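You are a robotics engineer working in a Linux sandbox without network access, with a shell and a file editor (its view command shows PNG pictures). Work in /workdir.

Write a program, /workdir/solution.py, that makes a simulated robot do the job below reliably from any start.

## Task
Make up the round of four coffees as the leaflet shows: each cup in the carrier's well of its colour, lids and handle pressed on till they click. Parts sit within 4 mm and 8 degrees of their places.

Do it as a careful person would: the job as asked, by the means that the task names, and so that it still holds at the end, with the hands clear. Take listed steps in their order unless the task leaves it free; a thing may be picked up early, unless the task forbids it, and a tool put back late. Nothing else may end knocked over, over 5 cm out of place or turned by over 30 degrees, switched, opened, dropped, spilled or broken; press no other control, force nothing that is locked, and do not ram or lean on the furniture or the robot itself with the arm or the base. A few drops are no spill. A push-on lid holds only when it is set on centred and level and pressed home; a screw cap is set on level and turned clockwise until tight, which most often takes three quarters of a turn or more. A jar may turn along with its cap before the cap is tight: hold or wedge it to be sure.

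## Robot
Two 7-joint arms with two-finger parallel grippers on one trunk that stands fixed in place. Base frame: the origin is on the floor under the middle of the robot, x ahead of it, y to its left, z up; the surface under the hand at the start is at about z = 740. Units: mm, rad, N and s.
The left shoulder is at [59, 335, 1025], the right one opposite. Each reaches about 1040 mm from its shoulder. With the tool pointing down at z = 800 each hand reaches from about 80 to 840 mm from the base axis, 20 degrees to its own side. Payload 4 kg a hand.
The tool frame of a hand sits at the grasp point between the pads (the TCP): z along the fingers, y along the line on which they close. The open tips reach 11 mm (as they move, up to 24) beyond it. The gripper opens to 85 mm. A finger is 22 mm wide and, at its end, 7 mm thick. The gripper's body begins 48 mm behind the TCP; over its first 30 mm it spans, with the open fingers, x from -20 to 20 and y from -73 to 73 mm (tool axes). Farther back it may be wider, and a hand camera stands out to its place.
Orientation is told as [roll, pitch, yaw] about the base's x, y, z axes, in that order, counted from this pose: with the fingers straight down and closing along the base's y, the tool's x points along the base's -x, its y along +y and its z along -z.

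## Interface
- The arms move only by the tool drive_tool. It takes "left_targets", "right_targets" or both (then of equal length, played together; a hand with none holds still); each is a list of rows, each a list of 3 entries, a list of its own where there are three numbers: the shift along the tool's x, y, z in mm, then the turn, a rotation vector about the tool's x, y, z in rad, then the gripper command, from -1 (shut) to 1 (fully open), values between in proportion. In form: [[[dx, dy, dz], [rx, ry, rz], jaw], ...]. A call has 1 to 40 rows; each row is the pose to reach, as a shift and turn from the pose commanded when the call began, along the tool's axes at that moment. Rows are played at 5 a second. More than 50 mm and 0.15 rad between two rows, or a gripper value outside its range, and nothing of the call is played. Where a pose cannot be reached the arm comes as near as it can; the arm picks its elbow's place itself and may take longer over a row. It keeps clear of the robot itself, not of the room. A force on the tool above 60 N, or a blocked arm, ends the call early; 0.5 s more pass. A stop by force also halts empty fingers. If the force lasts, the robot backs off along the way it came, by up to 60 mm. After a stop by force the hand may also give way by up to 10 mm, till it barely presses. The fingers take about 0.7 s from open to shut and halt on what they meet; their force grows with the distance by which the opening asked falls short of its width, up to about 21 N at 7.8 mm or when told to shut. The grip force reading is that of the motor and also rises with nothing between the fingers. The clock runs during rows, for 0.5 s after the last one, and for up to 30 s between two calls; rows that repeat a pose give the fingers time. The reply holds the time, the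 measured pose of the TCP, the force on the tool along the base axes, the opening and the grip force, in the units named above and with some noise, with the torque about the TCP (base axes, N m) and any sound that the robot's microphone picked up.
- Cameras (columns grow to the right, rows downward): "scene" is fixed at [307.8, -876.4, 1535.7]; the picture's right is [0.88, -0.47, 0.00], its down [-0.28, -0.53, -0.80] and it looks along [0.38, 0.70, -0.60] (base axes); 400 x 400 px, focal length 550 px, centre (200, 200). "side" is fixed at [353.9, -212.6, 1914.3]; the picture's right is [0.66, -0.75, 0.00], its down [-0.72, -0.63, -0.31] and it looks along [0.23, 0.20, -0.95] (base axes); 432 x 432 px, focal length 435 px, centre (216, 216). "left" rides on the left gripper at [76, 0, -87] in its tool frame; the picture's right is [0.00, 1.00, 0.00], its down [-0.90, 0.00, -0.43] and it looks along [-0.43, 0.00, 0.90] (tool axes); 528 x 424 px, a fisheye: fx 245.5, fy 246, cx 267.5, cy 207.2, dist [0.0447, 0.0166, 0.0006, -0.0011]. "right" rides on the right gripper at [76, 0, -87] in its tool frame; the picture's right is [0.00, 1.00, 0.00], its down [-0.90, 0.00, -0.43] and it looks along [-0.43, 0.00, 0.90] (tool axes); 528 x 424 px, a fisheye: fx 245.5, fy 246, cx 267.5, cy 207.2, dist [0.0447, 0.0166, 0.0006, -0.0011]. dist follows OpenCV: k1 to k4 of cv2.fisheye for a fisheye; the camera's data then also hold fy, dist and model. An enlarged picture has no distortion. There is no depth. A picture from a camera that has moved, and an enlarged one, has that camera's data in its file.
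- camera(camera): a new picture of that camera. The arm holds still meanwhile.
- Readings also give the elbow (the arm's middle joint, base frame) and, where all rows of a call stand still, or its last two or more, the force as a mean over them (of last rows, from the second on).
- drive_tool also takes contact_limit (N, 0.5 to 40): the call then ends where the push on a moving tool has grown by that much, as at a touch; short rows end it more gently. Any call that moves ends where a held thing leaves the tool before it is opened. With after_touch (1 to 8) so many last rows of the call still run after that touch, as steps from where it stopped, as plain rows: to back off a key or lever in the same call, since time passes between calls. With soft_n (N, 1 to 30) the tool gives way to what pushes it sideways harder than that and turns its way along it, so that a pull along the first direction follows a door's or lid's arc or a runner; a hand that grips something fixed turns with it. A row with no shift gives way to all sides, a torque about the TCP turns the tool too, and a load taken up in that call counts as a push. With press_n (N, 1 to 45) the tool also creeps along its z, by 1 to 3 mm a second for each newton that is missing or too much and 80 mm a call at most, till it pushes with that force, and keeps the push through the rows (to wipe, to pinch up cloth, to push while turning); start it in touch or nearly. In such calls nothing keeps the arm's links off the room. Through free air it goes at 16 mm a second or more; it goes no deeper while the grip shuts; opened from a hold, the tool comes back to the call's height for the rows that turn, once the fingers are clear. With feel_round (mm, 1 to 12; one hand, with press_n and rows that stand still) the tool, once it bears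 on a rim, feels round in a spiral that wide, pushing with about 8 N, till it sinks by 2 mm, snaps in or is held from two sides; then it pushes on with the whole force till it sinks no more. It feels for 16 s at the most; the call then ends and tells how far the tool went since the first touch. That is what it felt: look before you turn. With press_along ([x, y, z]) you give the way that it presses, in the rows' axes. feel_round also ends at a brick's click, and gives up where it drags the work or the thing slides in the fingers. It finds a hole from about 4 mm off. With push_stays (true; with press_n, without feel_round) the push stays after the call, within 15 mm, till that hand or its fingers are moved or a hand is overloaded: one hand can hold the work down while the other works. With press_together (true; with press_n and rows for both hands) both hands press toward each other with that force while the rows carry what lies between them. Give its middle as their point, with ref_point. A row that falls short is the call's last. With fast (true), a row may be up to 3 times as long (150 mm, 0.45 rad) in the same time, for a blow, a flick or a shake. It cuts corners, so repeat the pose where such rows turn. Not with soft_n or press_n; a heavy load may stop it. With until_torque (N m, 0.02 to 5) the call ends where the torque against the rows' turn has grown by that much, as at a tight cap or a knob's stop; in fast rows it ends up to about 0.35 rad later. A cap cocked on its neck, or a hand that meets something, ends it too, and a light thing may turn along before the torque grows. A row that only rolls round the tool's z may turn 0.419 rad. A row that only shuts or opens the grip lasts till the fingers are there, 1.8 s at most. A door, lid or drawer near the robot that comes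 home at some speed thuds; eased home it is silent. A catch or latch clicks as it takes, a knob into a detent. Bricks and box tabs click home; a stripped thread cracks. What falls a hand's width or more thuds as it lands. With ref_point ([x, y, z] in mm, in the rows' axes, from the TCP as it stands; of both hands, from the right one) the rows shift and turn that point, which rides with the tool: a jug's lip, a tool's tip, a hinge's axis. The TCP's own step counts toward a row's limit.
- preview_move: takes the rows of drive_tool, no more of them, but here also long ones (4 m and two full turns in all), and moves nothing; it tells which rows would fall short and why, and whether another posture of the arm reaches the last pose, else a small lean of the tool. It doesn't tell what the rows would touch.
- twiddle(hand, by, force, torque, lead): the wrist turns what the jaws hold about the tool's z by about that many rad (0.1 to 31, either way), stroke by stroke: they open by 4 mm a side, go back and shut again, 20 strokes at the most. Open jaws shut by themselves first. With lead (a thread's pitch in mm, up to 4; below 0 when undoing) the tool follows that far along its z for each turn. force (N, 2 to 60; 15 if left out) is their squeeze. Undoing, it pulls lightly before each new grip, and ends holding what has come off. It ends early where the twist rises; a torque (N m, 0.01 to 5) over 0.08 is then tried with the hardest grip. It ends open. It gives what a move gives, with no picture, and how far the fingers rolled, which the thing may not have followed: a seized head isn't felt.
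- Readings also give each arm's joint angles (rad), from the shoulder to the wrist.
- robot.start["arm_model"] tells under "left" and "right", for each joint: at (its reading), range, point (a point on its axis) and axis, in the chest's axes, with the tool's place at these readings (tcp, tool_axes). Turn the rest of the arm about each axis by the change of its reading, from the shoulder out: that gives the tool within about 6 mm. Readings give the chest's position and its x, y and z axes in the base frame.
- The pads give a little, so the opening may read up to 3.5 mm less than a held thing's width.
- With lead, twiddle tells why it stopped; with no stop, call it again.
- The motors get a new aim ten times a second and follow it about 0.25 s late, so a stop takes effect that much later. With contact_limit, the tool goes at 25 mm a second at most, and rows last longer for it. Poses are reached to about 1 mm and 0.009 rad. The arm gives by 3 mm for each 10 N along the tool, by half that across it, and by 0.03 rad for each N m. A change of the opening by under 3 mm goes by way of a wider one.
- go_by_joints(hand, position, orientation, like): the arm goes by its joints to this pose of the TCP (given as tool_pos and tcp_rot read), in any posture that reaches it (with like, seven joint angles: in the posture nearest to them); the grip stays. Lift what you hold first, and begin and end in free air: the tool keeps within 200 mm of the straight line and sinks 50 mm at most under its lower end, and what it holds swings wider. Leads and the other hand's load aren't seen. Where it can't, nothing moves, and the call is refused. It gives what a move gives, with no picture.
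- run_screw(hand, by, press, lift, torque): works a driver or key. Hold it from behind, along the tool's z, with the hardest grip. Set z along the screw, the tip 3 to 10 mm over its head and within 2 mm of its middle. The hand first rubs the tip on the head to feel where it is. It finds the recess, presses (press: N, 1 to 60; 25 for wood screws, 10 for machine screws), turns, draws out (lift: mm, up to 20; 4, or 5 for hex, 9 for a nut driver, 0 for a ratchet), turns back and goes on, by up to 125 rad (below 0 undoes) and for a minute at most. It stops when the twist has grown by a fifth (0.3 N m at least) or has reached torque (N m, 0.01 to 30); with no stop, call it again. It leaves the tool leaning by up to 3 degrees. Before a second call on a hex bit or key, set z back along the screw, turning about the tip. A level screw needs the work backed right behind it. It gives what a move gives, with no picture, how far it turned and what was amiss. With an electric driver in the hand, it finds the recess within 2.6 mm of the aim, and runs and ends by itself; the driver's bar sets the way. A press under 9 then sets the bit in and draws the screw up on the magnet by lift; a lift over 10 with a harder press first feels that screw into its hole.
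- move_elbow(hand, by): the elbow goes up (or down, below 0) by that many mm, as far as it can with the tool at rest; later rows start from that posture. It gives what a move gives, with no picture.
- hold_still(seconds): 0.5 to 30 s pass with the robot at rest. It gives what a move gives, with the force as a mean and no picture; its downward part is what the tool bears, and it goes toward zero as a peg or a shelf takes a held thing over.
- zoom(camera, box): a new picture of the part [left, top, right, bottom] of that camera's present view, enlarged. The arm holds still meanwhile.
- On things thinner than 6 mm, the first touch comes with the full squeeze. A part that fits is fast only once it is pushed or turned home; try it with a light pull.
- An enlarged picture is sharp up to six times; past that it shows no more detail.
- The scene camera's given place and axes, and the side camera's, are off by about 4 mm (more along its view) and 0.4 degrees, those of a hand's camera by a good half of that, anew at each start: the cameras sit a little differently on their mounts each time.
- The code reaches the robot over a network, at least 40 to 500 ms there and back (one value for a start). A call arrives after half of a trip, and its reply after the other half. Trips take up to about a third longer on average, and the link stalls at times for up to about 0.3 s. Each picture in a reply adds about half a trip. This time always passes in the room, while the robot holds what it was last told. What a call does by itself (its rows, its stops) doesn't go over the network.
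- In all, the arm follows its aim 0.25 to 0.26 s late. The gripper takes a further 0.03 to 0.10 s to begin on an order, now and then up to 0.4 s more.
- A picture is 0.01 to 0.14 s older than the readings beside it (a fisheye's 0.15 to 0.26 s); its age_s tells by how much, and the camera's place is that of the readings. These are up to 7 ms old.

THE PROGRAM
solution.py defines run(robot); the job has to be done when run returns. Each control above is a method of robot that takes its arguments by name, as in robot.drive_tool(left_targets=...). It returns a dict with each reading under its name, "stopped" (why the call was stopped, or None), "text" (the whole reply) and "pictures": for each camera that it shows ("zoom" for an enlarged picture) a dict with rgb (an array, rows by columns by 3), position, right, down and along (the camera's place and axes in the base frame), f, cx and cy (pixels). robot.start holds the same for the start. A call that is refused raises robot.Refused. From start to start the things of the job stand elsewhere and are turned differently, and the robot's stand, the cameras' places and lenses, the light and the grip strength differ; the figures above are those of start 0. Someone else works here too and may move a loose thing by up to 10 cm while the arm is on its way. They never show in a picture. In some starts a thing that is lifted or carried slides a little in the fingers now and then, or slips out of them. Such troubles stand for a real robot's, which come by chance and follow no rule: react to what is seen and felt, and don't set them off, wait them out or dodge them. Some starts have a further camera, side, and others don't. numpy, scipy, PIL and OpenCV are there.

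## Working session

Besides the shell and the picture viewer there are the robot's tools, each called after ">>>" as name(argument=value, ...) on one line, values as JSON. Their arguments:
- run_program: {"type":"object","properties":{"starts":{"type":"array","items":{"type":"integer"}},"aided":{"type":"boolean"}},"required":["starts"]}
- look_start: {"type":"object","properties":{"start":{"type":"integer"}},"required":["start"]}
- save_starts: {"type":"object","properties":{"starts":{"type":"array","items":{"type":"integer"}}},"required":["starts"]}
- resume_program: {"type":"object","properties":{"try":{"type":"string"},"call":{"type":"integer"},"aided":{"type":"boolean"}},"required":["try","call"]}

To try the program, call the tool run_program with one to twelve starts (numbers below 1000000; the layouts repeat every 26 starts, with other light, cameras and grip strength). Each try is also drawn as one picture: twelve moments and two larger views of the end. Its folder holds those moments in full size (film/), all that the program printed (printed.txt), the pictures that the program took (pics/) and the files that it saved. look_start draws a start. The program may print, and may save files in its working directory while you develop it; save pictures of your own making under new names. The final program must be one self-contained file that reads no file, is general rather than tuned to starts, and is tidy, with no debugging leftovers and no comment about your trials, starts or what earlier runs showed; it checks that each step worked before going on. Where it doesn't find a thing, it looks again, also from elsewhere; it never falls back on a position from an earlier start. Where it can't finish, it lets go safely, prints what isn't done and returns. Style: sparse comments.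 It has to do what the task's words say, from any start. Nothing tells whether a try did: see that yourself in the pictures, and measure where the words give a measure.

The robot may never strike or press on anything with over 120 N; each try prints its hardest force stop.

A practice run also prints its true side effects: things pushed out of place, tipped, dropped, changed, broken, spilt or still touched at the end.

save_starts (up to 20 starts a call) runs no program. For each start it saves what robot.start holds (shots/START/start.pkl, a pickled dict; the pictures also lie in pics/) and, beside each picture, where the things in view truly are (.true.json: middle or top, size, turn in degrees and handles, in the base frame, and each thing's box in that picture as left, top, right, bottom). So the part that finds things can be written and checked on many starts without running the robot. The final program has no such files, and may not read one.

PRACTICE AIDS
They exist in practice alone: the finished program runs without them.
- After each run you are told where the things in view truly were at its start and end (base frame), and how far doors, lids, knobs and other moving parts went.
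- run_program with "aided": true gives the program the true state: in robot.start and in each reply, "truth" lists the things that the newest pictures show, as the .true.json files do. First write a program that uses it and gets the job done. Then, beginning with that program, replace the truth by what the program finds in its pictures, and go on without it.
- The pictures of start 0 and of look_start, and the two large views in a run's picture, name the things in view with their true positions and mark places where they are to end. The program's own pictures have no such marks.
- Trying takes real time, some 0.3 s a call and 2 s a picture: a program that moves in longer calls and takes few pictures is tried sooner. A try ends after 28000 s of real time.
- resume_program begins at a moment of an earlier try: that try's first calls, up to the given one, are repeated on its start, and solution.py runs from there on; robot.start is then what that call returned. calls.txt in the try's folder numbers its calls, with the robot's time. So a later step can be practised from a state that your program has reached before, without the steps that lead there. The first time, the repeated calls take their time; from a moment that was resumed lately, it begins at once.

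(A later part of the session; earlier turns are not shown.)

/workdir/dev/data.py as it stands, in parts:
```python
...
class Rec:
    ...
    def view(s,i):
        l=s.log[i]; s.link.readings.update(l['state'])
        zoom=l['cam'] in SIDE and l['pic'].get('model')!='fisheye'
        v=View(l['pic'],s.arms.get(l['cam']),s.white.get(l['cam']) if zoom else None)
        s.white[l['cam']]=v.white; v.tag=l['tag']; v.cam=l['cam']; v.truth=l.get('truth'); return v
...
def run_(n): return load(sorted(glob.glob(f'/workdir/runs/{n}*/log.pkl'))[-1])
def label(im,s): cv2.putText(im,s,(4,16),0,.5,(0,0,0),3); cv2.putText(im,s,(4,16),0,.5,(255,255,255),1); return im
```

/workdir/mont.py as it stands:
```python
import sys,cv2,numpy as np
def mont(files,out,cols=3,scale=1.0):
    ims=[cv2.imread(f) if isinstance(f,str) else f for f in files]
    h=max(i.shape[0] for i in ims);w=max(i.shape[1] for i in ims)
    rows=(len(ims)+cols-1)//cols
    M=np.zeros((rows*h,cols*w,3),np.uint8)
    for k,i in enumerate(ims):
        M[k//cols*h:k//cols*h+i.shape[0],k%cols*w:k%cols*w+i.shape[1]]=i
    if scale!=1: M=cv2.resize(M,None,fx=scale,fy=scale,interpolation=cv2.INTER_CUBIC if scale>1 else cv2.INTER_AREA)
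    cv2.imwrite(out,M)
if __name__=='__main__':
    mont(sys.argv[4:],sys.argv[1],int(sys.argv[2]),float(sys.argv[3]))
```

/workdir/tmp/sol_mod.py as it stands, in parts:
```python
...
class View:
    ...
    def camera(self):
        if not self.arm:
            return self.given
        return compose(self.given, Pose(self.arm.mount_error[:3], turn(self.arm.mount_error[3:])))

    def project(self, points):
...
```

```bash
cd /workdir && cat dev/26_search.py dev/30_plan.py dev/90_debug.py; cat tmp/res.py tmp/ab.sh tr.sh
```

```text
TABLE_TOP = np.arange(300, 1060, 5), np.arange(-620, 620, 5)


def rate(probes, poses, views):
    """The share of the probes' points that look as they should, for each pose."""
    total, weight = 0.3 * 0.03, 0.03
    for probe in probes:
        points = place(poses, probe.points)
        normals = np.atleast_2d(probe.normals) @ np.swapaxes(poses.R, -1, -2)
        for view in views:
            rays = view.camera.p - points
            distances = np.sqrt((rays * rays).sum(-1))
            pixels = view.project(points)
            weights = ramp((rays * normals).sum(-1) / distances, 0, 0.25) * view.sees(pixels)
            weights *= np.minimum(view.data['f'] / distances, 0.8) / len(probes)
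            total = total + (weights * view.read(view.channels[probe.channel], pixels)).mean(-1)
            weight = weight + weights.mean(-1)
    return total / weight


def merit(result):
    return result.support * (result.count >= 35)


def candidates(thing, spots, views, count):
    """The likeliest poses of a thing, well apart, with their scores."""
    turns = len(thing.stances)
    poses, scores = Pose(spots, np.tile(thing.stances[turns // 2], (len(spots), 1, 1))), np.ones(len(spots))
    for stage, probes in enumerate(thing.marks + thing.turned_marks):
        if stage == len(thing.marks):
            best = np.argsort(-scores)[:40000 // turns]
            poses = Pose(np.repeat(poses.p[best], turns, 0), np.tile(thing.stances, (len(best), 1, 1)))
            scores = np.repeat(np.sqrt(scores[best]), turns)
        if len(scores):
            scores = scores * rate(probes, poses, views)
            keep = scores > max(0.25 * scores.max(), 0.32 * 0.4 ** stage)
            poses, scores = pick(poses, keep), scores[keep]
    found = []
    while len(found) < count and scores.any():
        best = scores.argmax()
        found.append((pick(poses, best), scores[best]))
        scores = scores * (np.linalg.norm(poses.p - poses.p[best], axis=1) > 16)
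    return found


class Scene:
    """What is known about the things on the table."""

    def __init__(self):
        self.table = NOMINAL_TABLE
        self.carrier, self.leaflet, self.handle = Carrier('carrier'), Leaflet('leaflet'), Handle('handle')
        self.cups, self.lids = [Cup(colour) for colour in COLOURS], [Lid('lid') for _ in COLOURS]
        self.things = [self.carrier, self.leaflet, *self.cups, *self.lids, self.handle]
        self.riders, self.views = [], []

    def others(self, *things):
        return [other for other in self.things if other.pose and other not in things]

    def put(self, thing, pose):
        """Notes a new pose; what stands on the carrier goes along with it."""
        if thing is self.carrier:
            for rider in self.riders:
                rider.pose = compose(pose, compose(inverse(thing.pose), rider.pose))
        thing.pose = pose

    def rests(self, thing, pose):
        """The heights at which a thing's origin may be at that place."""
        perches = thing.perches(self)
        near = perches[np.linalg.norm(perches - pose.p, axis=1) < 18]
        return near[:1, 2] if len(near) else self.table + np.array(thing.levels)

    def measure(self, thing, view, reach=6):
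        """Refines the pose from one view. Tells whether the thing was there."""
        others, level = self.others(thing), np.multiply(thing.leeway, [1, 1, 0, 1, 1, 1])

        def resting(pose, height, reach):
            ray = pose.p - view.camera.p
            return fit(thing, shifted(pose, (height - pose.p[2]) * ray / ray[2]), [view], level, reach, others)

        free = fit(thing, thing.pose, [view], thing.leeway, reach, others)
        results = [resting(free.pose, height, 3) for height in self.rests(thing, free.pose)]
        if merit(max(results, key=merit)) < 0.7:
            results += [resting(thing.pose, height, reach) for height in self.rests(thing, thing.pose)]
        doubt = 0.02 * np.linalg.norm(thing.pose.p - view.camera.p) ** 2 / 200 ** 2
        best = max(results, key=lambda result: merit(result) - doubt * (abs(result.pose.p[2] - thing.pose.p[2]) > 8))
        lift = free.pose.p[2] - best.pose.p[2]
        if abs(lift) < 0.04 * np.linalg.norm(free.pose.p - view.camera.p):
            best = best._replace(support=max(merit(best), merit(free)))
        elif 0 < lift < 35 and merit(free) > max(merit(best) + 0.2, 0.65):
            best = free
        if merit(best) < thing.LEAST_SUPPORT:
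            return False
        self.put(thing, best.pose)
        thing.sure = True
        return True

    def exposure(self, thing, view):
        """How well a view shows the thing where it is taken to be, in pixels a mm."""
        points = place(thing.pose, thing.points[::5])
        seen = view.sees(view.project(points))
        for other in self.others(thing, *(self.riders if thing is self.carrier else ())):
            seen &= ~other.hides(points, view.camera.p)
        return seen.mean() ** 2 * view.data['f'] / np.linalg.norm(thing.pose.p - view.camera.p)

    def find_leaflet(self, views):
        """The leaflet is only kept clear of, so a rough place from a single view will do."""
        spots = grid(*TABLE_TOP, self.table)
        found = [candidate for view in views for candidate in candidates(self.leaflet, spots, [view], 1)]
        pose, score = max(found, key=lambda candidate: candidate[1], default=(None, 0))
        if score > 0.68:
            self.leaflet.pose = pose
        return score > 0.68

    def find(self, thing, views, near=None):
        """Searches the whole table, or round near. Tells whether the thing was found."""
        if thing is self.leaflet:
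            thing.sure = self.find_leaflet(views)
            return thing.sure
        area = TABLE_TOP if near is None else np.add.outer(near[:2], np.arange(-140, 141, 4))
        spots = grid(*area, self.table + np.array(thing.levels))
        for other in self.others(thing, *(self.riders if thing is self.carrier else ())):
            if isinstance(other, (Carrier, Leaflet, type(thing))):
                height = other.pose.p[2] - 3 * isinstance(other, Cup)
                spots = spots[other.distance(spots * [1, 1, 0] + height * UP) > 8]
        if isinstance(thing, Cup):
            spots = np.concatenate([spots, thing.perches(self)])
        before = thing.pose
        for pose, _ in candidates(thing, spots, views, 6):
            self.put(thing, pose)
            clearest = sorted(views, key=lambda view: -self.exposure(thing, view))[:2]
            if any(self.exposure(thing, view) > 0.25 and self.measure(thing, view, 8) for view in clearest):
                return True
        if before:
            self.put(thing, before)
        thing.pose, thing.sure = before, False
        return False

    def track(self, thing, view):
        """Finds a thing where it was, or near there."""
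        return self.measure(thing, view) or self.measure(thing, view, 13) or self.find(thing, [view], thing.pose.p)

    def well(self, cup):
        """Where the cup's origin belongs."""
        return self.carrier.pose.p + self.carrier.pose.R @ [*Carrier.WELLS[cup.colour], Carrier.FLOOR + Cup.HEIGHT]

    def measure_seated(self, view):
        """Cups have a little play in their wells."""
        for cup in (rider for rider in self.riders if isinstance(rider, Cup)):
            guess = Pose(self.well(cup), np.eye(3))
            result = fit(cup, guess, [view], (1.5, 1.5, 0, 0, 0, 0), 2.5, self.others(cup))
            if result.count > 60 and result.support > 0.55 and np.linalg.norm(result.pose.p - guess.p) < 2.5:
                cup.pose = result.pose

    def measure_load(self, arm, view):
        """Measures how the load lies in the fingers; it may have slid or turned between the pads."""
        thing, tool = arm.load, arm.pose
        pose, others = compose(tool, arm.hold), self.others(thing)
        x, y, z = tool.R.T
        shifts = np.pad([4 * x, 0.6 * y, 4 * z], ((0, 0), (0, 3)))
        turns = np.array([[*np.cross(y, pose.p - tool.p - 15 * z), *y],
                          [0, 0, 0, *np.cross(y, pose.R[:, 2])], [0, 0, 0, *pose.R[:, 2]]])
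        slides = (0, -1.7, 1.7)

        def refit(play, starts):
            freedoms = np.vstack([shifts, np.c_[list(play)] * turns])
            return max((fit(thing, moved(pose, start @ freedoms[[0, 2, 3]]), [view], freedoms, 5, others)
                        for start in starts), key=lambda result: merit(result) * result.count ** 0.3)

        # The freer a fit is, the more clearly it has to be the better one.
        best = Fit(pose, support(match(thing, pose, view, 1.5, others), pose), 0)
        near = refit(thing.PLAY, grid(0, 0, 0))
        if merit(near) > max(0.55, min(best.support + 0.12, 0.8)):
            best = near
        for play, starts, least, gain in ((thing.PLAY, grid(slides, slides, 0), 0.7, 0.15),
                                          (np.maximum(thing.PLAY, (0.1, 0.05, 0)), grid(*[slides] * 3), 0.8, 0.3)):
            if best.support < 0.68 and merit(far := refit(play, starts)) > max(least, best.support + gain):
                best = far
        thing.pose, arm.hold = best.pose, compose(inverse(tool), best.pose)
        return best

    def carrier_stayed(self, view):
        """Whether what the view shows of the carrier and its riders is still in place."""
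        matches = [match(thing, thing.pose, view, 2.5, self.others(thing)) for thing in (self.carrier, *self.riders)]
        return sum(found.trust @ found.weights for found in matches) > 0.72 * sum(found.trust.sum() for found in matches)


CARRY_HEIGHT = 95.0
SIGHT_LINE, SIGHT_LINE_PAST_LOAD = np.array([-0.24, 0.0, 0.97]), np.array([0.1, 0.0, 1.0])

Seat = namedtuple('Seat', 'poses costs')


def hand_cloud(opening):
    """Points all over the hand, its camera and the wrist, in tool axes."""
    blocks = hand_blocks(opening) + [box_corners((58, 98), (-17, 17), (-118, -74)),
                                     box_corners((30, 85), (-47, 47), (-175, -120)),
                                     box_corners((-62, -35), (-20, 20), (-130, -90))]
    first, second = np.triu_indices(8)
    wrist = lathe(*[(48, z) for z in range(-340, -90, 48)], count=10)
    return np.concatenate([wrist, *((block[first] + block[second]) / 2 for block in blocks)])


def camera_side(R):
    """The level direction from the fingers to the camera."""
    return -spin(yaw_of(R))[..., 0]


def outward(arm, point):
    return unit((point - arm.shoulder) * [1, 1, 0])


class Planner:
    def __init__(self, scene):
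        self.scene = scene
        self.grudges = []

    def cloud(self, arm):
        cloud = hand_cloud(arm.load.WIDTH if arm.load else max(arm.jaw, arm.opening))
        return np.concatenate([cloud, place(arm.hold, arm.load.points)]) if arm.load else cloud

    def clearance(self, poses, cloud, *ignored):
        points = place(poses, cloud)
        gaps = [other.distance(points).min(-1) for other in self.scene.others(*ignored)]
        return np.min([np.full(points.shape[:-2], 40.0), *gaps], axis=0)

    def hover(self, poses, cloud):
        """The same poses, raised till they pass over all that stands on the table."""
        height = CARRY_HEIGHT + 60 * (self.scene.handle in self.scene.riders)
        lack = self.scene.table + height - place(poses, cloud)[..., 2].min(-1)
        return shifted(poses, np.multiply.outer(np.maximum(lack, 0), UP))

    def station_costs(self, arm, poses, thing, hold, opening, *ignored):
        """For tool poses that take or leave a thing, with the way straight up from there."""
        above = self.hover(poses, place(hold, thing.points))
        costs = (arm.strain(poses) + arm.strain(above)) / 2
        able = np.isfinite(costs)
        cloud = np.concatenate([hand_cloud(opening), hand_cloud(thing.WIDTH)[60::7]])
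        ways = [Pose((poses.p + t * (above.p - poses.p))[able], poses.R[able]) for t in (0, 0.3, 0.65)]
        gap = np.min([self.clearance(way, cloud, thing, *ignored) for way in ways], axis=0)
        costs[able] += np.where(gap < 1.5, np.inf, (np.maximum(14 - gap, 0) / 7) ** 2)
        return costs

    def has_room(self, arm, tool, *station):
        return np.isfinite(self.station_costs(arm, pick(tool, None), *station)[0])

    def seat_costs(self, arm, thing, seat, hold):
        tools = compose(seat.poses, inverse(hold))
        aside = shifted(self.hover(tools, place(hold, thing.points)), -thing.SIDESTEP * camera_side(tools.R))
        costs = self.station_costs(arm, tools, thing, hold, thing.RELEASE, self.scene.carrier)
        return tools, costs + arm.strain(aside) / 3 + seat.costs + self.misgivings(thing, tools)

    def misgivings(self, thing, tools):
        """A cost for tool poses like those that failed with this thing."""
        costs = np.zeros(len(tools.p))
        for other, failed in self.grudges:
            alike = abs(wrap(yaw_of(tools.R) - yaw_of(failed.R), np.pi)) < 0.45
            costs += 3 * (other is thing) * alike * (np.linalg.norm(tools.p - failed.p, axis=1) < 30)
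        return costs

    def clutter(self, thing, tools):
        """A cost for fingertips that would not come down on bare table."""
        tips = grid((-13, 0, 13), thing.OPENING / 2 + np.array([3, 11]), 0)
        spots = Probe(np.concatenate([tips, -tips]), UP, 'bare')
        level = Pose(np.tile([*thing.pose.p[:2], self.scene.table], (len(tools.p), 1)), spin(yaw_of(tools.R)))
        return 8 * (1 - rate([spots], level, self.scene.views))

    def choose_grip(self, arms, thing, seat, active):
        """The arm and the tool pose, in the thing's frame, that suit both taking and placing it."""
        best, choice = np.inf, None
        for arm in arms:
            for grip, extra in thing.grips:
                grips = compose(Pose(np.zeros(3), thing.symmetries), grip)
                tools = compose(thing.pose, grips)
                taking = self.station_costs(arm, tools, thing, inverse(grip), thing.OPENING)
                taking += extra + 0.4 * (arm is not active) + self.misgivings(thing, tools)
                if isinstance(thing, Lid):
                    taking += self.clutter(thing, tools)
                if taking.min() < best:
                    seats, placing = self.seat_costs(arm, thing, seat, inverse(grip))
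                    rolls = np.subtract.outer(arm.posture(tools)[3], arm.posture(seats)[3])
                    costs = (np.add.outer(taking, placing) + 0.15 * abs(rolls)).min(1)
                    if costs.min() < best:
                        best, choice = costs.min(), (arm, pick(grips, costs.argmin()))
        if choice is None:
            raise Setback(f'no grip brings the {thing.name} to its place')
        return choice

    def choose_seat(self, arm, seat):
        """The index of the seat's pose that suits the thing as it is held."""
        tools, costs = self.seat_costs(arm, arm.load, seat, arm.hold)
        costs += 0.3 * abs(arm.posture(tools)[3] - arm.posture(arm.ordered)[3])
        if not np.isfinite(costs.min()):
            raise Setback(f'the {arm.load.name} cannot be placed with this grip')
        return costs.argmin()

    def choose_bar_grip(self, arms, active):
        """The arm and the grip, in the handle's frame, for turning the standing handle by its bar."""
        handle = self.scene.handle
        choices = []
        for arm in arms:
            for grip, extra in handle.bar_grips:
                tool = compose(handle.pose, grip)
                poses = compose(handle_turn(self.scene), grip)
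                cost = arm.strain(poses).mean() + arm.strain(shifted(poses, 50 * UP)).mean() + extra
                choices.append((cost + (arm is not active) + self.misgivings(handle, pick(tool, None))[0], arm, grip))
        cost, arm, grip = min(choices, key=lambda choice: choice[0])
        if not np.isfinite(cost):
            raise Setback('the bar of the handle is out of reach')
        return arm, grip

    def vantage(self, arm, target, distance, yaw=0.0, tilt=-0.25):
        """A pose from which the hand's camera sees target; yaw 0 has the camera on the far side."""
        out = outward(arm, target)
        yaws, tilts, backs = grid(yaw + np.arange(-1.5, 1.6, 0.25), tilt + np.arange(-0.3, 0.31, 0.15), range(0, 200, 30)).T
        headings, cloud = np.arctan2(out[1], out[0]) + np.pi + yaws, self.cloud(arm)
        R = spin(headings - yaw_of(arm.ordered.R)) @ arm.ordered.R if isinstance(arm.load, Cup) else aim(headings, tilts)
        sight = CAMERA_MOUNT + distance * (SIGHT_LINE_PAST_LOAD if arm.load else SIGHT_LINE)
        poses = self.hover(Pose(target - R @ sight - np.outer(backs, out), R), cloud)
        costs = arm.strain(poses) + (yaws - yaw) ** 2 + (3 * (tilts - tilt)) ** 2 + (backs / 70) ** 2
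        for best in np.argsort(costs)[:60]:
            if np.isfinite(costs[best]) and self.clearance(pick(poses, best), cloud, arm.load) > 25:
                return pick(poses, best)
        raise Setback(f'the {arm.name} hand finds no place to look from')

    def routes(self, arm, goal):
        """Free paths to goal, the easiest first. The wrist turns the way that keeps joint 7 off its stop."""
        start, cloud = arm.ordered, self.cloud(arm)
        joint = arm.reading('joint angles')[6]
        ends = Pose(np.array([start.p, goal.p]), np.array([start.R, goal.R]))
        margin = min(18, self.clearance(ends, cloud, arm.load).min() - 2)
        found = []
        for turns in (0, -1, 1):
            direct = sweep(start, goal, wrap(yaw_of(goal.R) - yaw_of(start.R)) + 2 * np.pi * turns, least=16)
            arch = np.sin(np.linspace(0, np.pi, len(direct.p))).clip(0)[:, None] ** 0.7
            for back, up in ((0, 0), (0, 50), (70, 0), (-70, 0), (70, 80), (150, 30), (150, 150), (-130, 60)):
                path = shifted(direct, arch * (up * UP - back * outward(arm, direct.p)))
                rolls = np.unwrap(arm.posture(path)[3])
                if abs(rolls[-1] + 2 * np.pi * round((joint - rolls[0]) / (2 * np.pi))) < np.pi:
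                    found.append((np.minimum(arm.strain(path), 25).mean() + np.hypot(back, up) / 60, path))
        for _, path in sorted(found, key=lambda entry: entry[0]):
            path = self.hover(path, cloud)
            if self.clearance(pick(path, slice(None, None, 2)), cloud, arm.load).min() > margin:
                yield path


def cup_seat(scene, cup):
    return Seat(Pose(np.tile(scene.well(cup), (len(YAWS), 1)), spin(YAWS)), 0)


def lid_seat(cups):
    rims = np.repeat([cup.pose.p for cup in cups], len(YAWS), axis=0)
    return Seat(Pose(rims - Lid.ENTRY * UP, spin(np.tile(YAWS, len(cups)))), 0)


def handle_seat(scene):
    """The pin goes in at any turn; the bar is set straight afterwards."""
    socket = np.tile(Carrier.SOCKET_FLOOR * UP, (len(YAWS), 1))
    return Seat(compose(scene.carrier.pose, Pose(socket, spin(YAWS))), 0.3 * abs(np.sin(YAWS)))


def handle_turn(scene):
    """The poses of the standing handle while its bar is set straight."""
    handle = scene.handle.pose
    twists = np.linspace(0, wrap(yaw_of(scene.carrier.pose.R) - yaw_of(handle.R), np.pi), 20)
    return Pose(np.tile(handle.p, (len(twists), 1)), spin(twists) @ handle.R)


# ---- practice only ----
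import pickle, time, traceback
_L = open('trace.txt', 'w'); _LOG = []; _T0 = time.process_time(); _J = []; _N = [0]
def _say(*a):
    print(f'[{_N[0]} {_J[0].link.readings.get("clock", 0):.0f}s]', *a, file=_L, flush=True)
def _f(v, d=1): return '(' + ' '.join(f'{x:.{d}f}' for x in np.atleast_1d(v)) + ')'
def _centre(t):
    z = {Cup: -27, Lid: 8, Handle: 60.5, Carrier: 15.5}[type(t)]
    return t.pose.p + z * t.pose.R[:, 2]
def _err(t):
    if not t.pose or isinstance(t, Leaflet): return ''
    key = {Cup: t.name.split()[0] + ' espresso cup', Lid: 'espresso lid', Handle: 'carrier handle', Carrier: 'cup carrier'}[type(t)]
    c = [o for o in _J[0].link.readings.get('truth') or [] if o['name'] == key]
    s = f'{t.name} {_f(_centre(t))} tilt {np.degrees(np.arccos(min(1, t.pose.R[2, 2]))):.1f}'
    if isinstance(t, Carrier): s += f' yaw {np.degrees(yaw_of(t.pose.R)):.1f}'
    if not c: return s
    o = min(c, key=lambda o: np.linalg.norm(o['centre'] - _centre(t)))
    e = _centre(t) - o['centre']
    return s + f' ERR {_f(e)}{"!!" if np.linalg.norm(e[:2]) > 2 else ""} true tilt {o["tilt"]} yaw {o["yaw"]}'
_call = Link.call
def _c(self, control, **a):
    r = _call(self, control, **a); _N[0] += 1
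    if r.get('stopped') or r.get('heard'):
        arm = _J[0].active or _J[0].arms[0]
        _say('   ', control, 'stopped:', str(r.get('stopped'))[:110], 'heard:', r.get('heard'), _f(arm.pose.p), 'F', _f(arm.reading('ft_force')), 'open', arm.opening)
    if control == 'preview_move' and 'fall short' in r['text']: _say('    preview:', r['text'][r['text'].find('(row'):][:200].replace('\n', ' '))
    if control == 'camera':
        j = _J[0]
        _LOG.append(dict(cam=a['camera'], pic=r['pictures'][a['camera']], truth=r.get('truth'), tag=str(_N[0]),
                         state={k: v for k, v in self.readings.items() if k not in ('pictures', 'arm_model', 'truth', 'text')},
                         poses=[t.pose and tuple(t.pose) for t in j.scene.things], table=j.scene.table,
                         riders=[j.scene.things.index(t) for t in j.scene.riders],
                         arms={x.name: (x.mount_error, x.load and j.scene.things.index(x.load), x.hold and tuple(x.hold)) for x in j.arms}))
        _say(f'  pic {len(_LOG) - 1}', a['camera'])
    return r
Link.call = _c
_fit = fit; _FITS = []
def fit(*a, **k):
    r = _fit(*a, **k); _FITS.append(r); return r
_cal = calibrate; _CAL = []
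def calibrate(*a):
    _CAL.append(_cal(*a)); return _CAL[-1]
def _wrap(cls, name, after=None, before=None):
    g = getattr(cls, name)
    def w(self, *a, **k):
        if before: before(self, *a, **k)
        r = g(self, *a, **k)
        if after: after(self, r, *a, **k)
        return r
    setattr(cls, name, w)
def _sup(): return f'sup {_FITS[-1].support:.2f}/{_FITS[-1].count}'
_wrap(Scene, 'measure', lambda s, r, t, *a: _say('      measure', r, _sup(), _err(t)))
_wrap(Scene, 'carrier_stayed', lambda s, r, v: _say('      stayed', r))
_wrap(Scene, 'measure_seated', lambda s, r, v: [_say('      seated', _err(c), 'off well', _f(c.pose.p - s.well(c))) for c in s.riders if isinstance(c, Cup)])
_wrap(Scene, 'find', lambda s, r, t, *a: _say('      find', t.name, r, _f(t.pose.p) if r else ''))
_wrap(Scene, 'measure_load', lambda s, r, arm, v: _say('      hold', f'sup {r.support:.2f}/{r.count}', _f(arm.hold.p), 'open', arm.opening, _err(arm.load)))
_wrap(Handler, 'tune_camera', lambda s, r, arm: _say('  tuned', f'sup {_CAL[-1].support:.2f}', arm.name, _f(arm.mount_error[:3]), _f(arm.mount_error[3:], 4), 'table', _f(s.scene.table), _err(s.scene.carrier)))
_wrap(Handler, 'travel', lambda s, r, arm, g: _say('  at', arm.name, _f(g.p, 0), 'yaw', _f(np.degrees(yaw_of(g.R)), 0), 'tilt', _f(np.degrees(np.arccos(min(1, -g.R[2, 2]))), 0), 'j', _f(arm.reading('joint angles'), 1)))
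_wrap(Handler, 'insert', lambda s, r, arm, tool: _say('  inserted', _f(arm.pose.p - tool.p)))
_wrap(Handler, 'unwind', lambda s, r, arm: _say('  unwound', arm.name, _f(arm.reading('joint angles'), 1)))
_wrap(Handler, 'press', lambda s, r, arm, *a: _say('  pressed', r, _f(arm.pose.p), 'F', _f(arm.reading('ft_force'))))
_wrap(Arm, 'set_jaw', lambda s, r, o: _say('  jaw', o, '->', s.opening, 'grip', s.reading('grip_force'), _f(s.pose.p), 'F', _f(s.reading('ft_force'))))
for _n in ('serve', 'cover', 'stand_handle', 'lock_handle', 'put_back', 'withdraw'):
    _wrap(Job, _n, before=lambda s, *a, _n=_n: _say('==', _n, *[x.name for x in a], f'cpu {time.process_time() - _T0:.0f}'))
_wrap(Job, '__init__', before=lambda s, r: _J.append(s))
_si = Setback.__init__
def _sinit(self, *a): _say('  SETBACK', *a); _si(self, *a)
Setback.__init__ = _sinit
_run = run
def run(robot):
    try:
        _run(robot)
    except Exception:
        _say(traceback.format_exc()); raise
    finally:
        _say('end', f'cpu {time.process_time() - _T0:.0f}')
        for l in _LOG: l['pic'] = dict(l['pic'], rgb=np.asarray(l['pic']['rgb'], np.uint8))
        pickle.dump(_LOG, open('log.pkl', 'wb'))
# res.py 'body lines' : builds solution.py that goes on from a logged state
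import sys,os
os.system('sh /workdir/build.sh >/dev/null')
t=open('/workdir/tmp/res_t.py').read().replace('    BODY\n',''.join('    '+l+'\n' for l in sys.argv[1].split('\n')))
open('/workdir/solution.py','a').write(t)
# ab.sh RUN PIC JAW HEIGHT STEP
python3 /workdir/tmp/res.py "job = _restore(robot, '$1', $2, 'right')
global CARRY_HEIGHT; CARRY_HEIGHT = $4
sj = Arm.set_jaw; Arm.set_jaw = lambda s, o: sj(s, o or $3)
def stop(*a): raise Setback('arrived')
Handler.insert = stop
try: job.cover()
except Setback as e: print(e, job.active.pose.p, job.active.opening)
job.link.call('hold_still', seconds=3)
print([(o['centre'], o['tilt']) for o in robot.camera(camera='scene')['truth'] if 'lid' in o['name']])"
# usage: tr.sh RUN from to  (call numbers)
awk -v a=${2:-0} -v b=${3:-99999} '{n=substr($1,2)+0} n>=a && n<=b' /workdir/runs/$1/trace.txt | sed -e 's/the force on the tool changed by as much as was asked.*heard/touch heard/' -e 's/  */ /g' -e 's/ true tilt/ tt/' -e 's/stopped: stopped in row/row/' -e 's/heard: None//' -e 's/drive_tool//' | cut -c1-${W:-150}
```

```bash
cd /workdir && ls runs | tr '\n' ' '; echo; for d in runs/*; do [ -f $d/trace.txt ] && grep -H -E "SETBACK" $d/trace.txt | sed -e 's/runs\///' -e 's/\/trace.txt//' | cut -c1-110; done | grep -v "^00" | tail -70
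```

```text
001_start0 003_start0 004_start0 005_start2 006_start2 007_start2 008_start0 008_start13 009_start11 009_start12 009_start15 009_start17 009_start3 009_start6 009_start8 010_start0 010_start3 010_start8 011_start0 011_start3 011_start8 012_start2 013_start0 013_start2 013_start5 014_start0 014_start12 014_start2 014_start5 015_start0 015_start12 015_start2 015_start5 016_start1 016_start3 016_start4 016_start6 016_start7 016_start8 017_start10 017_start11 017_start13 017_start14 017_start9 018_start15 018_start16 018_start17 018_start18 018_start19 018_start9 019_start26 019_start27 019_start28 019_start29 019_start30 019_start31 019_start32 019_start33 019_start34 019_start35 019_start36 019_start37 020_start30 021_start30 022_start31 023_start31 024_start31 025_start30 026_start30 027_start30 028_start2 028_start30 028_start31 028_start38 028_start39 028_start40 028_start41 028_start6 029_start6 030_start6 031_start6 032_start6 033_start11 034_start11 
014_start12:[281 394s]   SETBACK too many tries
014_start2:[163 265s]   SETBACK the yellow cup did not go into its well
014_start2:[180 289s]   SETBACK the yellow cup did not go into its well
014_start2:[196 312s]   SETBACK the yellow cup did not go into its well
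014_start2:[213 336s]   SETBACK the yellow cup did not go into its well
014_start2:[228 358s]   SETBACK the yellow cup did not go into its well
014_start2:[243 380s]   SETBACK the yellow cup did not go into its well
014_start2:[256 400s]   SETBACK the yellow cup did not go into its well
014_start2:[269 421s]   SETBACK the yellow cup did not go into its well
014_start2:[271 424s]   SETBACK too many tries
014_start5:[178 256s]   SETBACK the views of the carrier do not agree
014_start5:[192 278s]   SETBACK the views of the carrier do not agree
014_start5:[206 301s]   SETBACK the views of the carrier do not agree
014_start5:[220 324s]   SETBACK the views of the carrier do not agree
014_start5:[234 347s]   SETBACK the views of the carrier do not agree
014_start5:[248 370s]   SETBACK the views of the carrier do not agree
014_start5:[262 393s]   SETBACK the views of the carrier do not agree
014_start5:[276 416s]   SETBACK the views of the carrier do not agree
014_start5:[277 418s]   SETBACK too many tries
015_start0:[58 85s]   SETBACK the red cup is not where it was
015_start0:[260 340s]   SETBACK the lid has moved
015_start12:[118 162s]   SETBACK the blue cup is not where it was
016_start1:[38 63s]   SETBACK the red cup has moved
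016_start4:[81 121s]   SETBACK the green cup is not where it was
016_start6:[80 116s]   SETBACK the red cup did not go into its place
016_start6:[99 139s]   SETBACK the red cup did not go into its place
016_start6:[118 160s]   SETBACK the red cup did not go into its place
016_start6:[315 405s]   SETBACK the carrier has moved
016_start6:[359 459s]   SETBACK the right hand was stopped on its way
016_start7:[97 135s]   SETBACK the green cup is not where it was
016_start7:[186 247s]   SETBACK the blue cup did not go into its place
016_start8:[116 165s]   SETBACK the blue cup is not where it was
017_start11:[209 304s]   SETBACK the right hand was stopped on its way
017_start14:[194 260s]   SETBACK the lid is not where it was
017_start9:[351 570s]   SETBACK the lid did not go into its place
017_start9:[382 615s]   SETBACK the lid did not go into its place
017_start9:[426 671s]   SETBACK the lid did not go into its place
017_start9:[483 761s]   SETBACK the lid did not go into its place
017_start9:[519 810s]   SETBACK the lid did not go into its place
017_start9:[556 859s]   SETBACK the lid did not go into its place
017_start9:[618 953s]   SETBACK the lid did not go into its place
017_start9:[648 994s]   SETBACK the lid did not go into its place
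017_start9:[683 1041s]   SETBACK the lid did not go into its place
018_start17:[117 196s]   SETBACK the blue cup is not where it was
019_start30:[167 223s]   SETBACK the left hand was stopped on its way
019_start31:[169 256s]   SETBACK the left hand was stopped on its way
019_start31:[213 323s]   SETBACK the yellow cup was not found
019_start31:[258 391s]   SETBACK the yellow cup was not found
019_start31:[303 460s]   SETBACK the yellow cup was not found
019_start31:[348 534s]   SETBACK the yellow cup was not found
019_start31:[393 601s]   SETBACK the yellow cup was not found
019_start31:[438 670s]   SETBACK the yellow cup was not found
019_start31:[483 739s]   SETBACK the yellow cup was not found
019_start31:[528 812s]   SETBACK the yellow cup was not found
028_start31:[353 538s]   SETBACK the right hand was stopped on its way
028_start40:[226 336s]   SETBACK the lid has moved
028_start6:[206 281s]   SETBACK the right hand was stopped on its way
028_start6:[373 483s]   SETBACK the lid did not go into its place
028_start6:[407 519s]   SETBACK the lid did not go into its place
028_start6:[448 560s]   SETBACK the lid did not go into its place
028_start6:[467 590s]   SETBACK the lid is not where it was
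028_start6:[481 608s]   SETBACK the lid is not where it was
028_start6:[495 626s]   SETBACK the lid is not where it was
028_start6:[509 643s]   SETBACK the lid is not where it was
028_start6:[523 661s]   SETBACK the lid is not where it was
028_start6:[537 678s]   SETBACK the lid is not where it was
031_start6:[17 280s]   SETBACK the right hand was stopped on its way
032_start6:[24 287s]   SETBACK arrived
033_start11:[19 300s]   SETBACK the right hand was stopped on its way
034_start11:[27 311s]   SETBACK arrived
```

```bash
cd /workdir && cat tmp/res_t.py tmp/v.py dev/data.py dev/ed.py; W=170 sh tr.sh 028_start6 185 260
```

```text
# ---- practice only: go on from a logged state ----
def _restore(robot, name, i, active):
    l = pickle.load(open(f'/workdir/runs/{name}/log.pkl', 'rb'))[i]
    robot.start.setdefault('arm_model', pickle.load(open('/workdir/shots/0/start.pkl', 'rb'))['arm_model'])
    job = Job(robot); sc = job.scene; sc.table = l['table']
    for t, p in zip(sc.things, l['poses']): t.pose = p and Pose(*p); t.sure = bool(p)
    sc.riders = [sc.things[k] for k in l['riders']]
    job.covered = [c for c in sc.cups if any(isinstance(r, Lid) and np.linalg.norm(r.pose.p - c.pose.p) < 12 for r in sc.riders)]
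    for a in job.arms: a.mount_error, a.calibrated = l['arms'][a.name][0], True
    job.active = job.arms[active == 'right']
    return job
def _run(robot):
    BODY
# usage: v.py RUN:pic,pic ... ; draws the load (or the thing named by env T) on the pictures
from data import *
ims=[]; k=float(os.environ.get('K',1.5)); crop=eval(os.environ.get('C','(130,40,400,424)')); cols=int(os.environ.get('N',4))
for a_ in sys.argv[1:]:
    name,idx=a_.split(':'); r=run_(name)
    for i in map(int,idx.split(',')):
        sc,a,v=replay(r,i); im=cv2.resize(v.rgb.astype(np.uint8)[...,::-1],None,fx=k,fy=k,interpolation=cv2.INTER_CUBIC)
        T=os.environ.get('T')
        ts=[t for t in (things_of(v.truth) if os.environ.get('TRUE') else sc.others(sc.leaflet)) if T=='all' or T in t.name] if T else [a.load] if a.load else []
        for t in ts:
            f=match(t,t.pose,v,1.5,[o for o in sc.others(t) if np.linalg.norm(o.pose.p-t.pose.p)>4]); px=v.project(place(t.pose,f.points)); e=misses(f,t.pose)
            for p,w,m in zip(px,f.weights,e): cv2.circle(im,tuple((((p+.5)*k-.5)*8).round().astype(int)),8,(0,255,0) if w>.5 and abs(m)<2.5 else (255,0,255),-1,cv2.LINE_AA,3)
        x0,y0,x1,y1=[int(c*k) for c in crop]
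        ims.append(label(im[y0:y1,x0:x1].copy(),f'{name} {i}'))
while len(ims)%cols and len(ims)>cols: ims.append(ims[0]*0)
cv2.imwrite('tmp/a.png',np.vstack([np.hstack(ims[i:i+cols]) for i in range(0,len(ims),cols)]))
import sys,pickle,glob,json,types,os
import numpy as np
sys.path[:0]=['/workdir','/workdir/dev']
from mont import mont
src=''.join(open(f).read() for f in sorted(glob.glob('/workdir/dev/[1-4][0-9]_*.py')))
open('/workdir/tmp/sol_mod.py','w').write(src); sys.path.insert(0,'/workdir/tmp')
import sol_mod as S
from sol_mod import *
np.set_printoptions(precision=2,suppress=True,linewidth=170)
AM=pickle.load(open('/workdir/shots/0/start.pkl','rb'))['arm_model']
class Rec:
    "a recorded picture set"
    def __init__(s,log):
        s.log=log; s.link=types.SimpleNamespace(readings=dict(log[0]['state'],arm_model=AM))
        s.arms={h:Arm(s.link,h) for h in SIDE}; s.white={}
    def view(s,i):
        l=s.log[i]; s.link.readings.update(l['state'])
        zoom=l['cam'] in SIDE and l['pic'].get('model')!='fisheye'
        v=View(l['pic'],s.arms.get(l['cam']),s.white.get(l['cam']) if zoom else None)
        s.white[l['cam']]=v.white; v.tag=l['tag']; v.cam=l['cam']; v.truth=l.get('truth'); return v
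def load(path):
    d=pickle.load(open(path,'rb')); return Rec(d[1] if isinstance(d,tuple) else d)
def shot(i):
    st=pickle.load(open(f'/workdir/shots/{i}/start.pkl','rb'))
    return Rec([dict(cam=c,pic=p,tag='start',state={k:v for k,v in st.items() if k not in('pictures','arm_model')},truth=json.load(open(f'/workdir/shots/{i}/pics/000_{c}.true.json'))['things']) for c,p in st['pictures'].items()])
def truth(r):
    T={}
    for l in r.log:
        for t in l['truth'] or []: T[(t['name'],tuple(t['centre']))]=t
    return list(T.values())
COLL=sorted(glob.glob('/workdir/runs/00[89]_*/log.pkl'))
def show(v,scale=1):
    im=v.rgb.astype(np.uint8).copy(); e=cv2.morphologyEx(v.blocked,cv2.MORPH_GRADIENT,np.ones((2,2)))>0; im[e]=(255,0,255)
    return cv2.resize(im[...,::-1],None,fx=scale,fy=scale,interpolation=cv2.INTER_CUBIC)
def things_of(T):
    out=[]
    for t in T:
        c=np.array(t['centre'],float); z0,z1=t['foot_top_z']; y=np.radians(t['yaw']); n=t['name']
        if n=='cup carrier': out.append(Carrier('carrier',Pose(np.array([*c[:2],z0]),spin(y))))
        elif 'espresso cup' in n: out.append(Cup(n.split()[0],Pose(np.array([*c[:2],c[2]+27]),np.eye(3))))
        elif 'lid' in n: out.append(Lid('lid',Pose(np.array([*c[:2],c[2]-8]),np.eye(3))))
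        elif 'handle' in n:
            R=spin(y)@turn([np.pi/2,0,0]) if t['tilt']>45 else spin(y)
            out.append(Handle('handle',Pose(c-60.5*R[:,2],R)))
    return out
def draw(v,thing,pose,others=(),size=400,half=None):
    c=v.project(pose.p+pose.R@np.mean([s.centre for s in thing.solids],0)); f=match(thing,pose,v,1.5,others)
    px=v.project(place(pose,f.points))
    h=half or (np.abs(px-c).max()*1.3 if len(px) else 50); k=size/2/h
    im=cv2.warpAffine(v.rgb.astype(np.uint8),np.array([[k,0,size/2-c[0]*k],[0,k,size/2-c[1]*k]]),(size,size),flags=cv2.INTER_CUBIC)[...,::-1].copy()
    e=misses(f,pose)
    for p,w,m in zip(px,f.weights,e):
        cv2.circle(im,tuple((((p-c)*k+size/2)*8).round().astype(int)),9,(0,255,0) if w>.5 and abs(m)<2.5 else (255,0,255),-1,cv2.LINE_AA,3)
    return im
def replay(r,i):
    "scene, arm and view as they were at picture i"
    l=r.log[i]; sc=Scene(); sc.table=l['table']
    for t,p in zip(sc.things,l['poses']): t.pose=p and Pose(*p); t.sure=bool(p)
    sc.riders=[sc.things[k] for k in l['riders']]
    for n,(me,ld,hd) in l['arms'].items():
        a=r.arms[n]; a.mount_error=me; a.load=None if ld is None else sc.things[ld]; a.hold=hd and Pose(*hd)
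    v=r.view(i); a=r.arms.get(l['cam'])
    if a and a.load: a.load.pose=compose(a.pose,a.hold)
    return sc,a,v
def run_(n): return load(sorted(glob.glob(f'/workdir/runs/{n}*/log.pkl'))[-1])
def label(im,s): cv2.putText(im,s,(4,16),0,.5,(0,0,0),3); cv2.putText(im,s,(4,16),0,.5,(255,255,255),1); return im
def sub(f,*pairs):
    f='/workdir/dev/'+f; s=open(f).read()
    for a,b in pairs:
        assert s.count(a)==1,(f,a,s.count(a))
        s=s.replace(a,b)
    open(f,'w').write(s)
[185 249s] jaw 66.0 -> 66.2 grip 0.1 (618.4 -35.6 792.2) F (-0.8 -0.4 0.6)
[188 252s] pic 36 left
[188 252s] measure True sup 0.79/351 carrier (664.5 10.2 755.5) tilt 0.0 yaw -89.8 ERR (-0.5 0.2 0.5) tt 0 yaw -90.0
[188 252s] measure True sup 0.89/111 yellow cup (618.1 -36.8 773.5) tilt 0.0 ERR (-0.9 0.2 -0.5) tt 0 yaw 0.0
[188 252s] == cover cpu 25
[190 257s] at left (470 540 1080) yaw (-157) tilt (0) j (-0.3 0.4 0.3 1.3 -0.1 1.5 0.2)
[192 260s] at right (927 -266 854) yaw (-146) tilt (43) j (-0.3 1.3 -0.8 0.7 0.4 0.7 0.6)
[194 262s] pic 37 right
[194 262s] measure True sup 1.00/71 lid (934.0 -260.8 748.0) tilt 0.0 ERR (0.0 0.2 0.0) tt 0 yaw -168.0
[198 268s] pic 38 right
[198 268s] measure True sup 0.99/89 lid (933.7 -260.8 748.0) tilt 0.0 ERR (-0.3 0.2 0.0) tt 0 yaw -168.0
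[201 273s] jaw 0 -> 56.6 grip 30.0 (925.3 -266.9 762.7) F (0.5 0.1 0.1)
[204 277s] pic 39 right
[204 277s] hold sup 1.00/68 (-7.7 -0.6 23.3) open 56.6 lid (934.2 -258.9 842.8) tilt 0.0 ERR (-0.8 0.1 0.8) tt 0 yaw -168.0
[206 281s]  row 12 (right hand): the held thing left the tool; the commanded pose is now the measured one  (715.3 -113.2 856.3) F (-0.4 1.5 -0.7) open 0.0
[206 281s] SETBACK the right hand was stopped on its way
[208 283s] jaw 20.0 -> 19.9 grip 0.1 (716.5 -116.5 856.0) F (0.2 0.1 -0.8)
[209 284s] == cover cpu 26
[211 288s] at right (672 -205 850) yaw (-124) tilt (0) j (-0.0 1.0 -0.6 1.0 0.5 1.2 0.5)
[213 289s] pic 40 right
[213 289s] measure True sup 0.98/106 lid (672.5 -206.1 748.0) tilt 0.0 ERR (-0.5 0.9 0.0) tt 0 yaw -9.0
[213 289s] measure True sup 0.84/87 lid (499.7 -37.2 748.0) tilt 0.0 ERR (0.7 -1.2 0.0) tt 0 yaw -73.0
[213 289s] measure False sup 0.00/84 lid (716.5 -116.5 748.0) tilt 0.0 ERR (43.5 90.5 0.0)!! tt 0 yaw -9.0
[213 289s] measure False sup 0.00/84 lid (716.5 -116.5 748.0) tilt 0.0 ERR (43.5 90.5 0.0)!! tt 0 yaw -9.0
[213 289s] measure False sup 0.11/79 lid (684.5 -256.5 748.0) tilt 0.0 ERR (-3.5 36.5 0.0)!! tt 180 yaw 72.0
[213 289s] measure False sup 0.19/42 lid (584.5 -216.5 748.0) tilt 0.0 ERR (-88.5 -9.5 0.0)!! tt 0 yaw -9.0
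[213 289s] measure False sup 0.06/90 lid (688.5 -84.5 748.0) tilt 0.0 ERR (15.5 122.5 0.0)!! tt 0 yaw -9.0
[213 289s] measure False sup 0.08/64 lid (716.5 -84.5 748.0) tilt 0.0 ERR (43.5 122.5 0.0)!! tt 0 yaw -9.0
[213 289s] measure False sup 0.06/93 lid (640.5 -84.5 748.0) tilt 0.0 ERR (-32.5 122.5 0.0)!! tt 0 yaw -9.0
[213 289s] find lid False 
[217 296s] pic 41 right
[217 296s] measure True sup 1.00/94 lid (672.4 -206.2 748.0) tilt 0.0 ERR (-0.6 0.8 0.0) tt 0 yaw -9.0
[221 300s] jaw 0 -> 56.8 grip 29.4 (672.1 -206.5 761.0) F (-0.3 -0.6 0.0)
[224 305s] pic 42 right
[224 305s] hold sup 0.94/71 (0.5 -0.4 20.6) open 56.8 lid (671.4 -204.1 842.5) tilt 0.0 ERR (-0.6 0.9 0.5) tt 0 yaw -9.0
[226 308s] at right (607 2 856) yaw (-101) tilt (0) j (0.3 1.0 -0.6 0.9 0.6 1.3 0.5)
[228 309s] pic 43 right
[228 309s] hold sup 0.97/71 (0.6 -0.3 20.4) open 56.8 lid (610.0 0.4 843.4) tilt 0.1 ERR (-0.0 0.4 0.4) tt 1 yaw 13.0
[228 309s] measure True sup 0.80/311 carrier (664.5 10.4 755.5) tilt 0.0 yaw -89.8 ERR (-0.5 0.4 0.5) tt 0 yaw -90.0
[228 309s] seated red cup (711.3 57.3 773.5) tilt 0.0 ERR (0.3 0.3 -0.5) tt 0 yaw -112.0 off well (1.1 0.9 0.0)
[228 309s] seated green cup (710.4 -36.1 773.5) tilt 0.0 ERR (0.4 -1.1 -0.5) tt 0 yaw -80.0 off well (-0.1 -0.8 0.0)
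[228 309s] seated blue cup (618.0 56.8 773.5) tilt 0.0 ERR (-0.0 -0.2 -0.5) tt 0 yaw 70.0 off well (-0.6 0.8 0.0)
[228 309s] seated yellow cup (618.2 -36.6 773.5) tilt 0.0 ERR (-0.8 0.4 -0.5) tt 0 yaw 0.0 off well (-0.7 -1.0 0.0)
[230 312s] at right (618 56 855) yaw (-101) tilt (0) j (0.4 1.1 -0.6 0.7 0.6 1.4 0.6)
[234 316s] pic 44 right
[234 316s] hold sup 0.68/0 (0.6 -0.3 20.4) open 56.8 lid (621.2 56.0 816.6) tilt 0.1 ERR (0.2 0.0 0.6) tt 1 yaw 13.0
[234 316s] stayed True
[240 324s]  row 6 (right hand): touch  (618.1 56.8 816.6) F (0.2 0.7 0.3) open 56.8
[240 324s] inserted (0.0 0.7 1.7)
[241 326s]  row 7 (right hand): touch heard: snap (619.9 56.3 815.3) F (0.1 -1.4 1.9) open 56.8
[242 327s] pressed True (619.1 56.6 815.5) F (0.4 -0.3 1.7)
[243 328s] jaw 70.0 -> 70.8 grip 0.1 (619.0 56.5 815.0) F (-0.9 0.1 -0.1)
[243 328s] == cover cpu 30
[246 333s] at right (510 -328 850) yaw (-135) tilt (0) j (-0.4 0.6 -0.6 1.8 0.4 0.9 0.4)
[248 334s] pic 45 right
[248 334s] measure True sup 1.00/102 lid (508.7 -328.6 748.0) tilt 0.0 ERR (-0.3 0.4 0.0) tt 0 yaw 32.0
[248 334s] measure True sup 0.76/162 handle (550.0 -183.5 748.0) tilt 90.0 ERR (-1.0 0.5 0.0) tt 90 yaw 13.0
[252 341s] pic 46 right
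[252 341s] measure True sup 1.00/94 lid (508.5 -328.5 748.0) tilt 0.0 ERR (-0.5 0.5 0.0) tt 0 yaw 32.0
[258 347s] jaw 0 -> 57.6 grip 30.0 (508.4 -328.7 761.3) F (0.2 0.2 1.0)
```

```bash
cd /workdir && export PYTHONPATH=dev:tmp:$PYTHONPATH OMP_NUM_THREADS=1 OPENBLAS_NUM_THREADS=1; W=170 sh tr.sh 028_start6 330 380 | grep -v "measure False" | cut -c1-160; cat > tmp/u1.py <<'E'
from data import *
r=run_('028_start6'); ims=[]
for i,l in enumerate(r.log):
    if i<40: continue
    for t in l['truth'] or []:
        if 'lid' in t['name'] and t['tilt']>170:
            v=r.view(i); c=np.array(t['centre'],float); px=v.project(c); d=np.linalg.norm(v.camera.p-c)
            if 20<px[0]<500 and 20<px[1]<400:
                h=45*245/d; k=130/h
                im=cv2.warpAffine(v.rgb.astype(np.uint8),np.array([[k,0,130-px[0]*k],[0,k,130-px[1]*k]]),(260,260),flags=cv2.INTER_CUBIC)[...,::-1].copy()
                im=(255*(im/255.)**0.6).astype(np.uint8)
                ims.append(label(im,f'{i} d{d:.0f}'))
print(len(ims)); ims=ims[:18]
while len(ims)%6: ims.append(ims[0]*0)
cv2.imwrite('tmp/a.png',np.vstack([np.hstack(ims[i:i+6]) for i in range(0,len(ims),6)]))
E
python3 tmp/u1.py
```

```text
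[332 437s] jaw 0 -> 56.9 grip 29.2 (685.8 -294.0 768.4) F (0.2 0.3 0.7)
[335 442s] pic 58 right
[335 442s] hold sup 0.65/81 (-4.5 -1.2 22.3) open 56.9 lid (686.3 -291.1 844.1) tilt 0.0 ERR (-0.7 0.9 5.1) tt 180 yaw 73.0
[337 446s] at right (680 10 858) yaw (-124) tilt (17) j (0.2 1.0 -0.5 1.0 0.3 0.9 0.4)
[339 447s] pic 59 right
[339 447s] hold sup 0.32/0 (-4.5 -1.2 22.3) open 56.9 lid (680.7 10.7 843.0) tilt 0.4 ERR (-0.3 0.7 6.0) tt 179 yaw 83.0
[339 447s] measure True sup 0.58/222 carrier (664.6 9.7 755.5) tilt 0.0 yaw -89.5 ERR (-0.4 -0.3 0.5) tt 0 yaw -90.0
[339 447s] seated red cup (710.5 57.1 773.5) tilt 0.0 ERR (-0.5 0.1 -0.5) tt 0 yaw -112.0 off well (0.5 1.2 0.0)
[339 447s] seated green cup (710.0 -35.3 773.5) tilt 0.0 ERR (-2.0 0.7 -0.5)!! tt 0 yaw -78.0 off well (-0.7 0.5 0.0)
[339 447s] seated blue cup (617.8 55.9 773.5) tilt 0.0 ERR (-1.2 -0.1 -0.5) tt 0 yaw 71.0 off well (-0.6 0.8 0.0)
[339 447s] seated yellow cup (618.9 -38.2 773.5) tilt 0.0 ERR (-0.1 -0.2 -0.5) tt 0 yaw -1.0 off well (-0.2 -1.8 0.0)
[341 451s] at right (710 55 858) yaw (-124) tilt (17) j (0.3 1.1 -0.5 0.7 0.3 1.1 0.4)
[345 456s] pic 60 right
[345 456s] hold sup 0.60/81 (-6.4 -0.5 24.1) open 56.9 lid (710.4 54.4 815.1) tilt 0.4 ERR (-0.6 -0.6 3.1) tt 179 yaw 83.0
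[345 456s] stayed True
[349 461s]  row 3 (right hand): touch  (710.3 55.6 829.6) F (0.2 -0.2 0.4) open 56.9
[354 466s]  row 3 (right hand): touch  (709.9 54.5 829.7) F (0.7 -0.7 0.8) open 56.9
[359 470s]  row 4 (right hand): touch  (711.6 58.0 829.7) F (0.1 -0.4 0.2) open 56.9
[365 476s]  row 3 (right hand): touch  (711.9 55.7 829.5) F (0.5 -0.5 1.1) open 56.9
[372 482s]  row 3 (right hand): touch  (709.6 57.5 829.5) F (0.5 0.1 0.9) open 56.9
[373 483s] SETBACK the lid did not go into its place
[375 486s] == cover cpu 38
[377 487s] at right (680 10 860) yaw (-124) tilt (17) j (0.2 1.0 -0.5 1.0 0.3 0.9 0.4)
[379 489s] pic 61 right
[379 489s] hold sup 0.29/0 (-6.4 -0.5 24.1) open 56.9 lid (676.6 11.5 844.2) tilt 0.1 ERR (-0.4 -0.5 3.2) tt 180 yaw 83.0
[379 489s] measure True sup 0.59/223 carrier (664.5 9.8 755.5) tilt 0.0 yaw -89.5 ERR (-0.5 -0.2 0.5) tt 0 yaw -90.0
[379 489s] seated red cup (710.7 57.3 773.5) tilt 0.0 ERR (-0.3 0.3 -0.5) tt 0 yaw -112.0 off well (0.7 1.3 0.0)
[379 489s] seated green cup (710.0 -35.2 773.5) tilt 0.0 ERR (-2.0 0.8 -0.5)!! tt 0 yaw -78.0 off well (-0.7 0.5 0.0)
[379 489s] seated blue cup (617.8 55.9 773.5) tilt 0.0 ERR (-1.2 -0.1 -0.5) tt 0 yaw 71.0 off well (-0.6 0.8 0.0)
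[379 489s] seated yellow cup (618.9 -38.2 773.5) tilt 0.0 ERR (-0.1 -0.2 -0.5) tt 0 yaw -1.0 off well (-0.2 -1.8 0.0)
36
```

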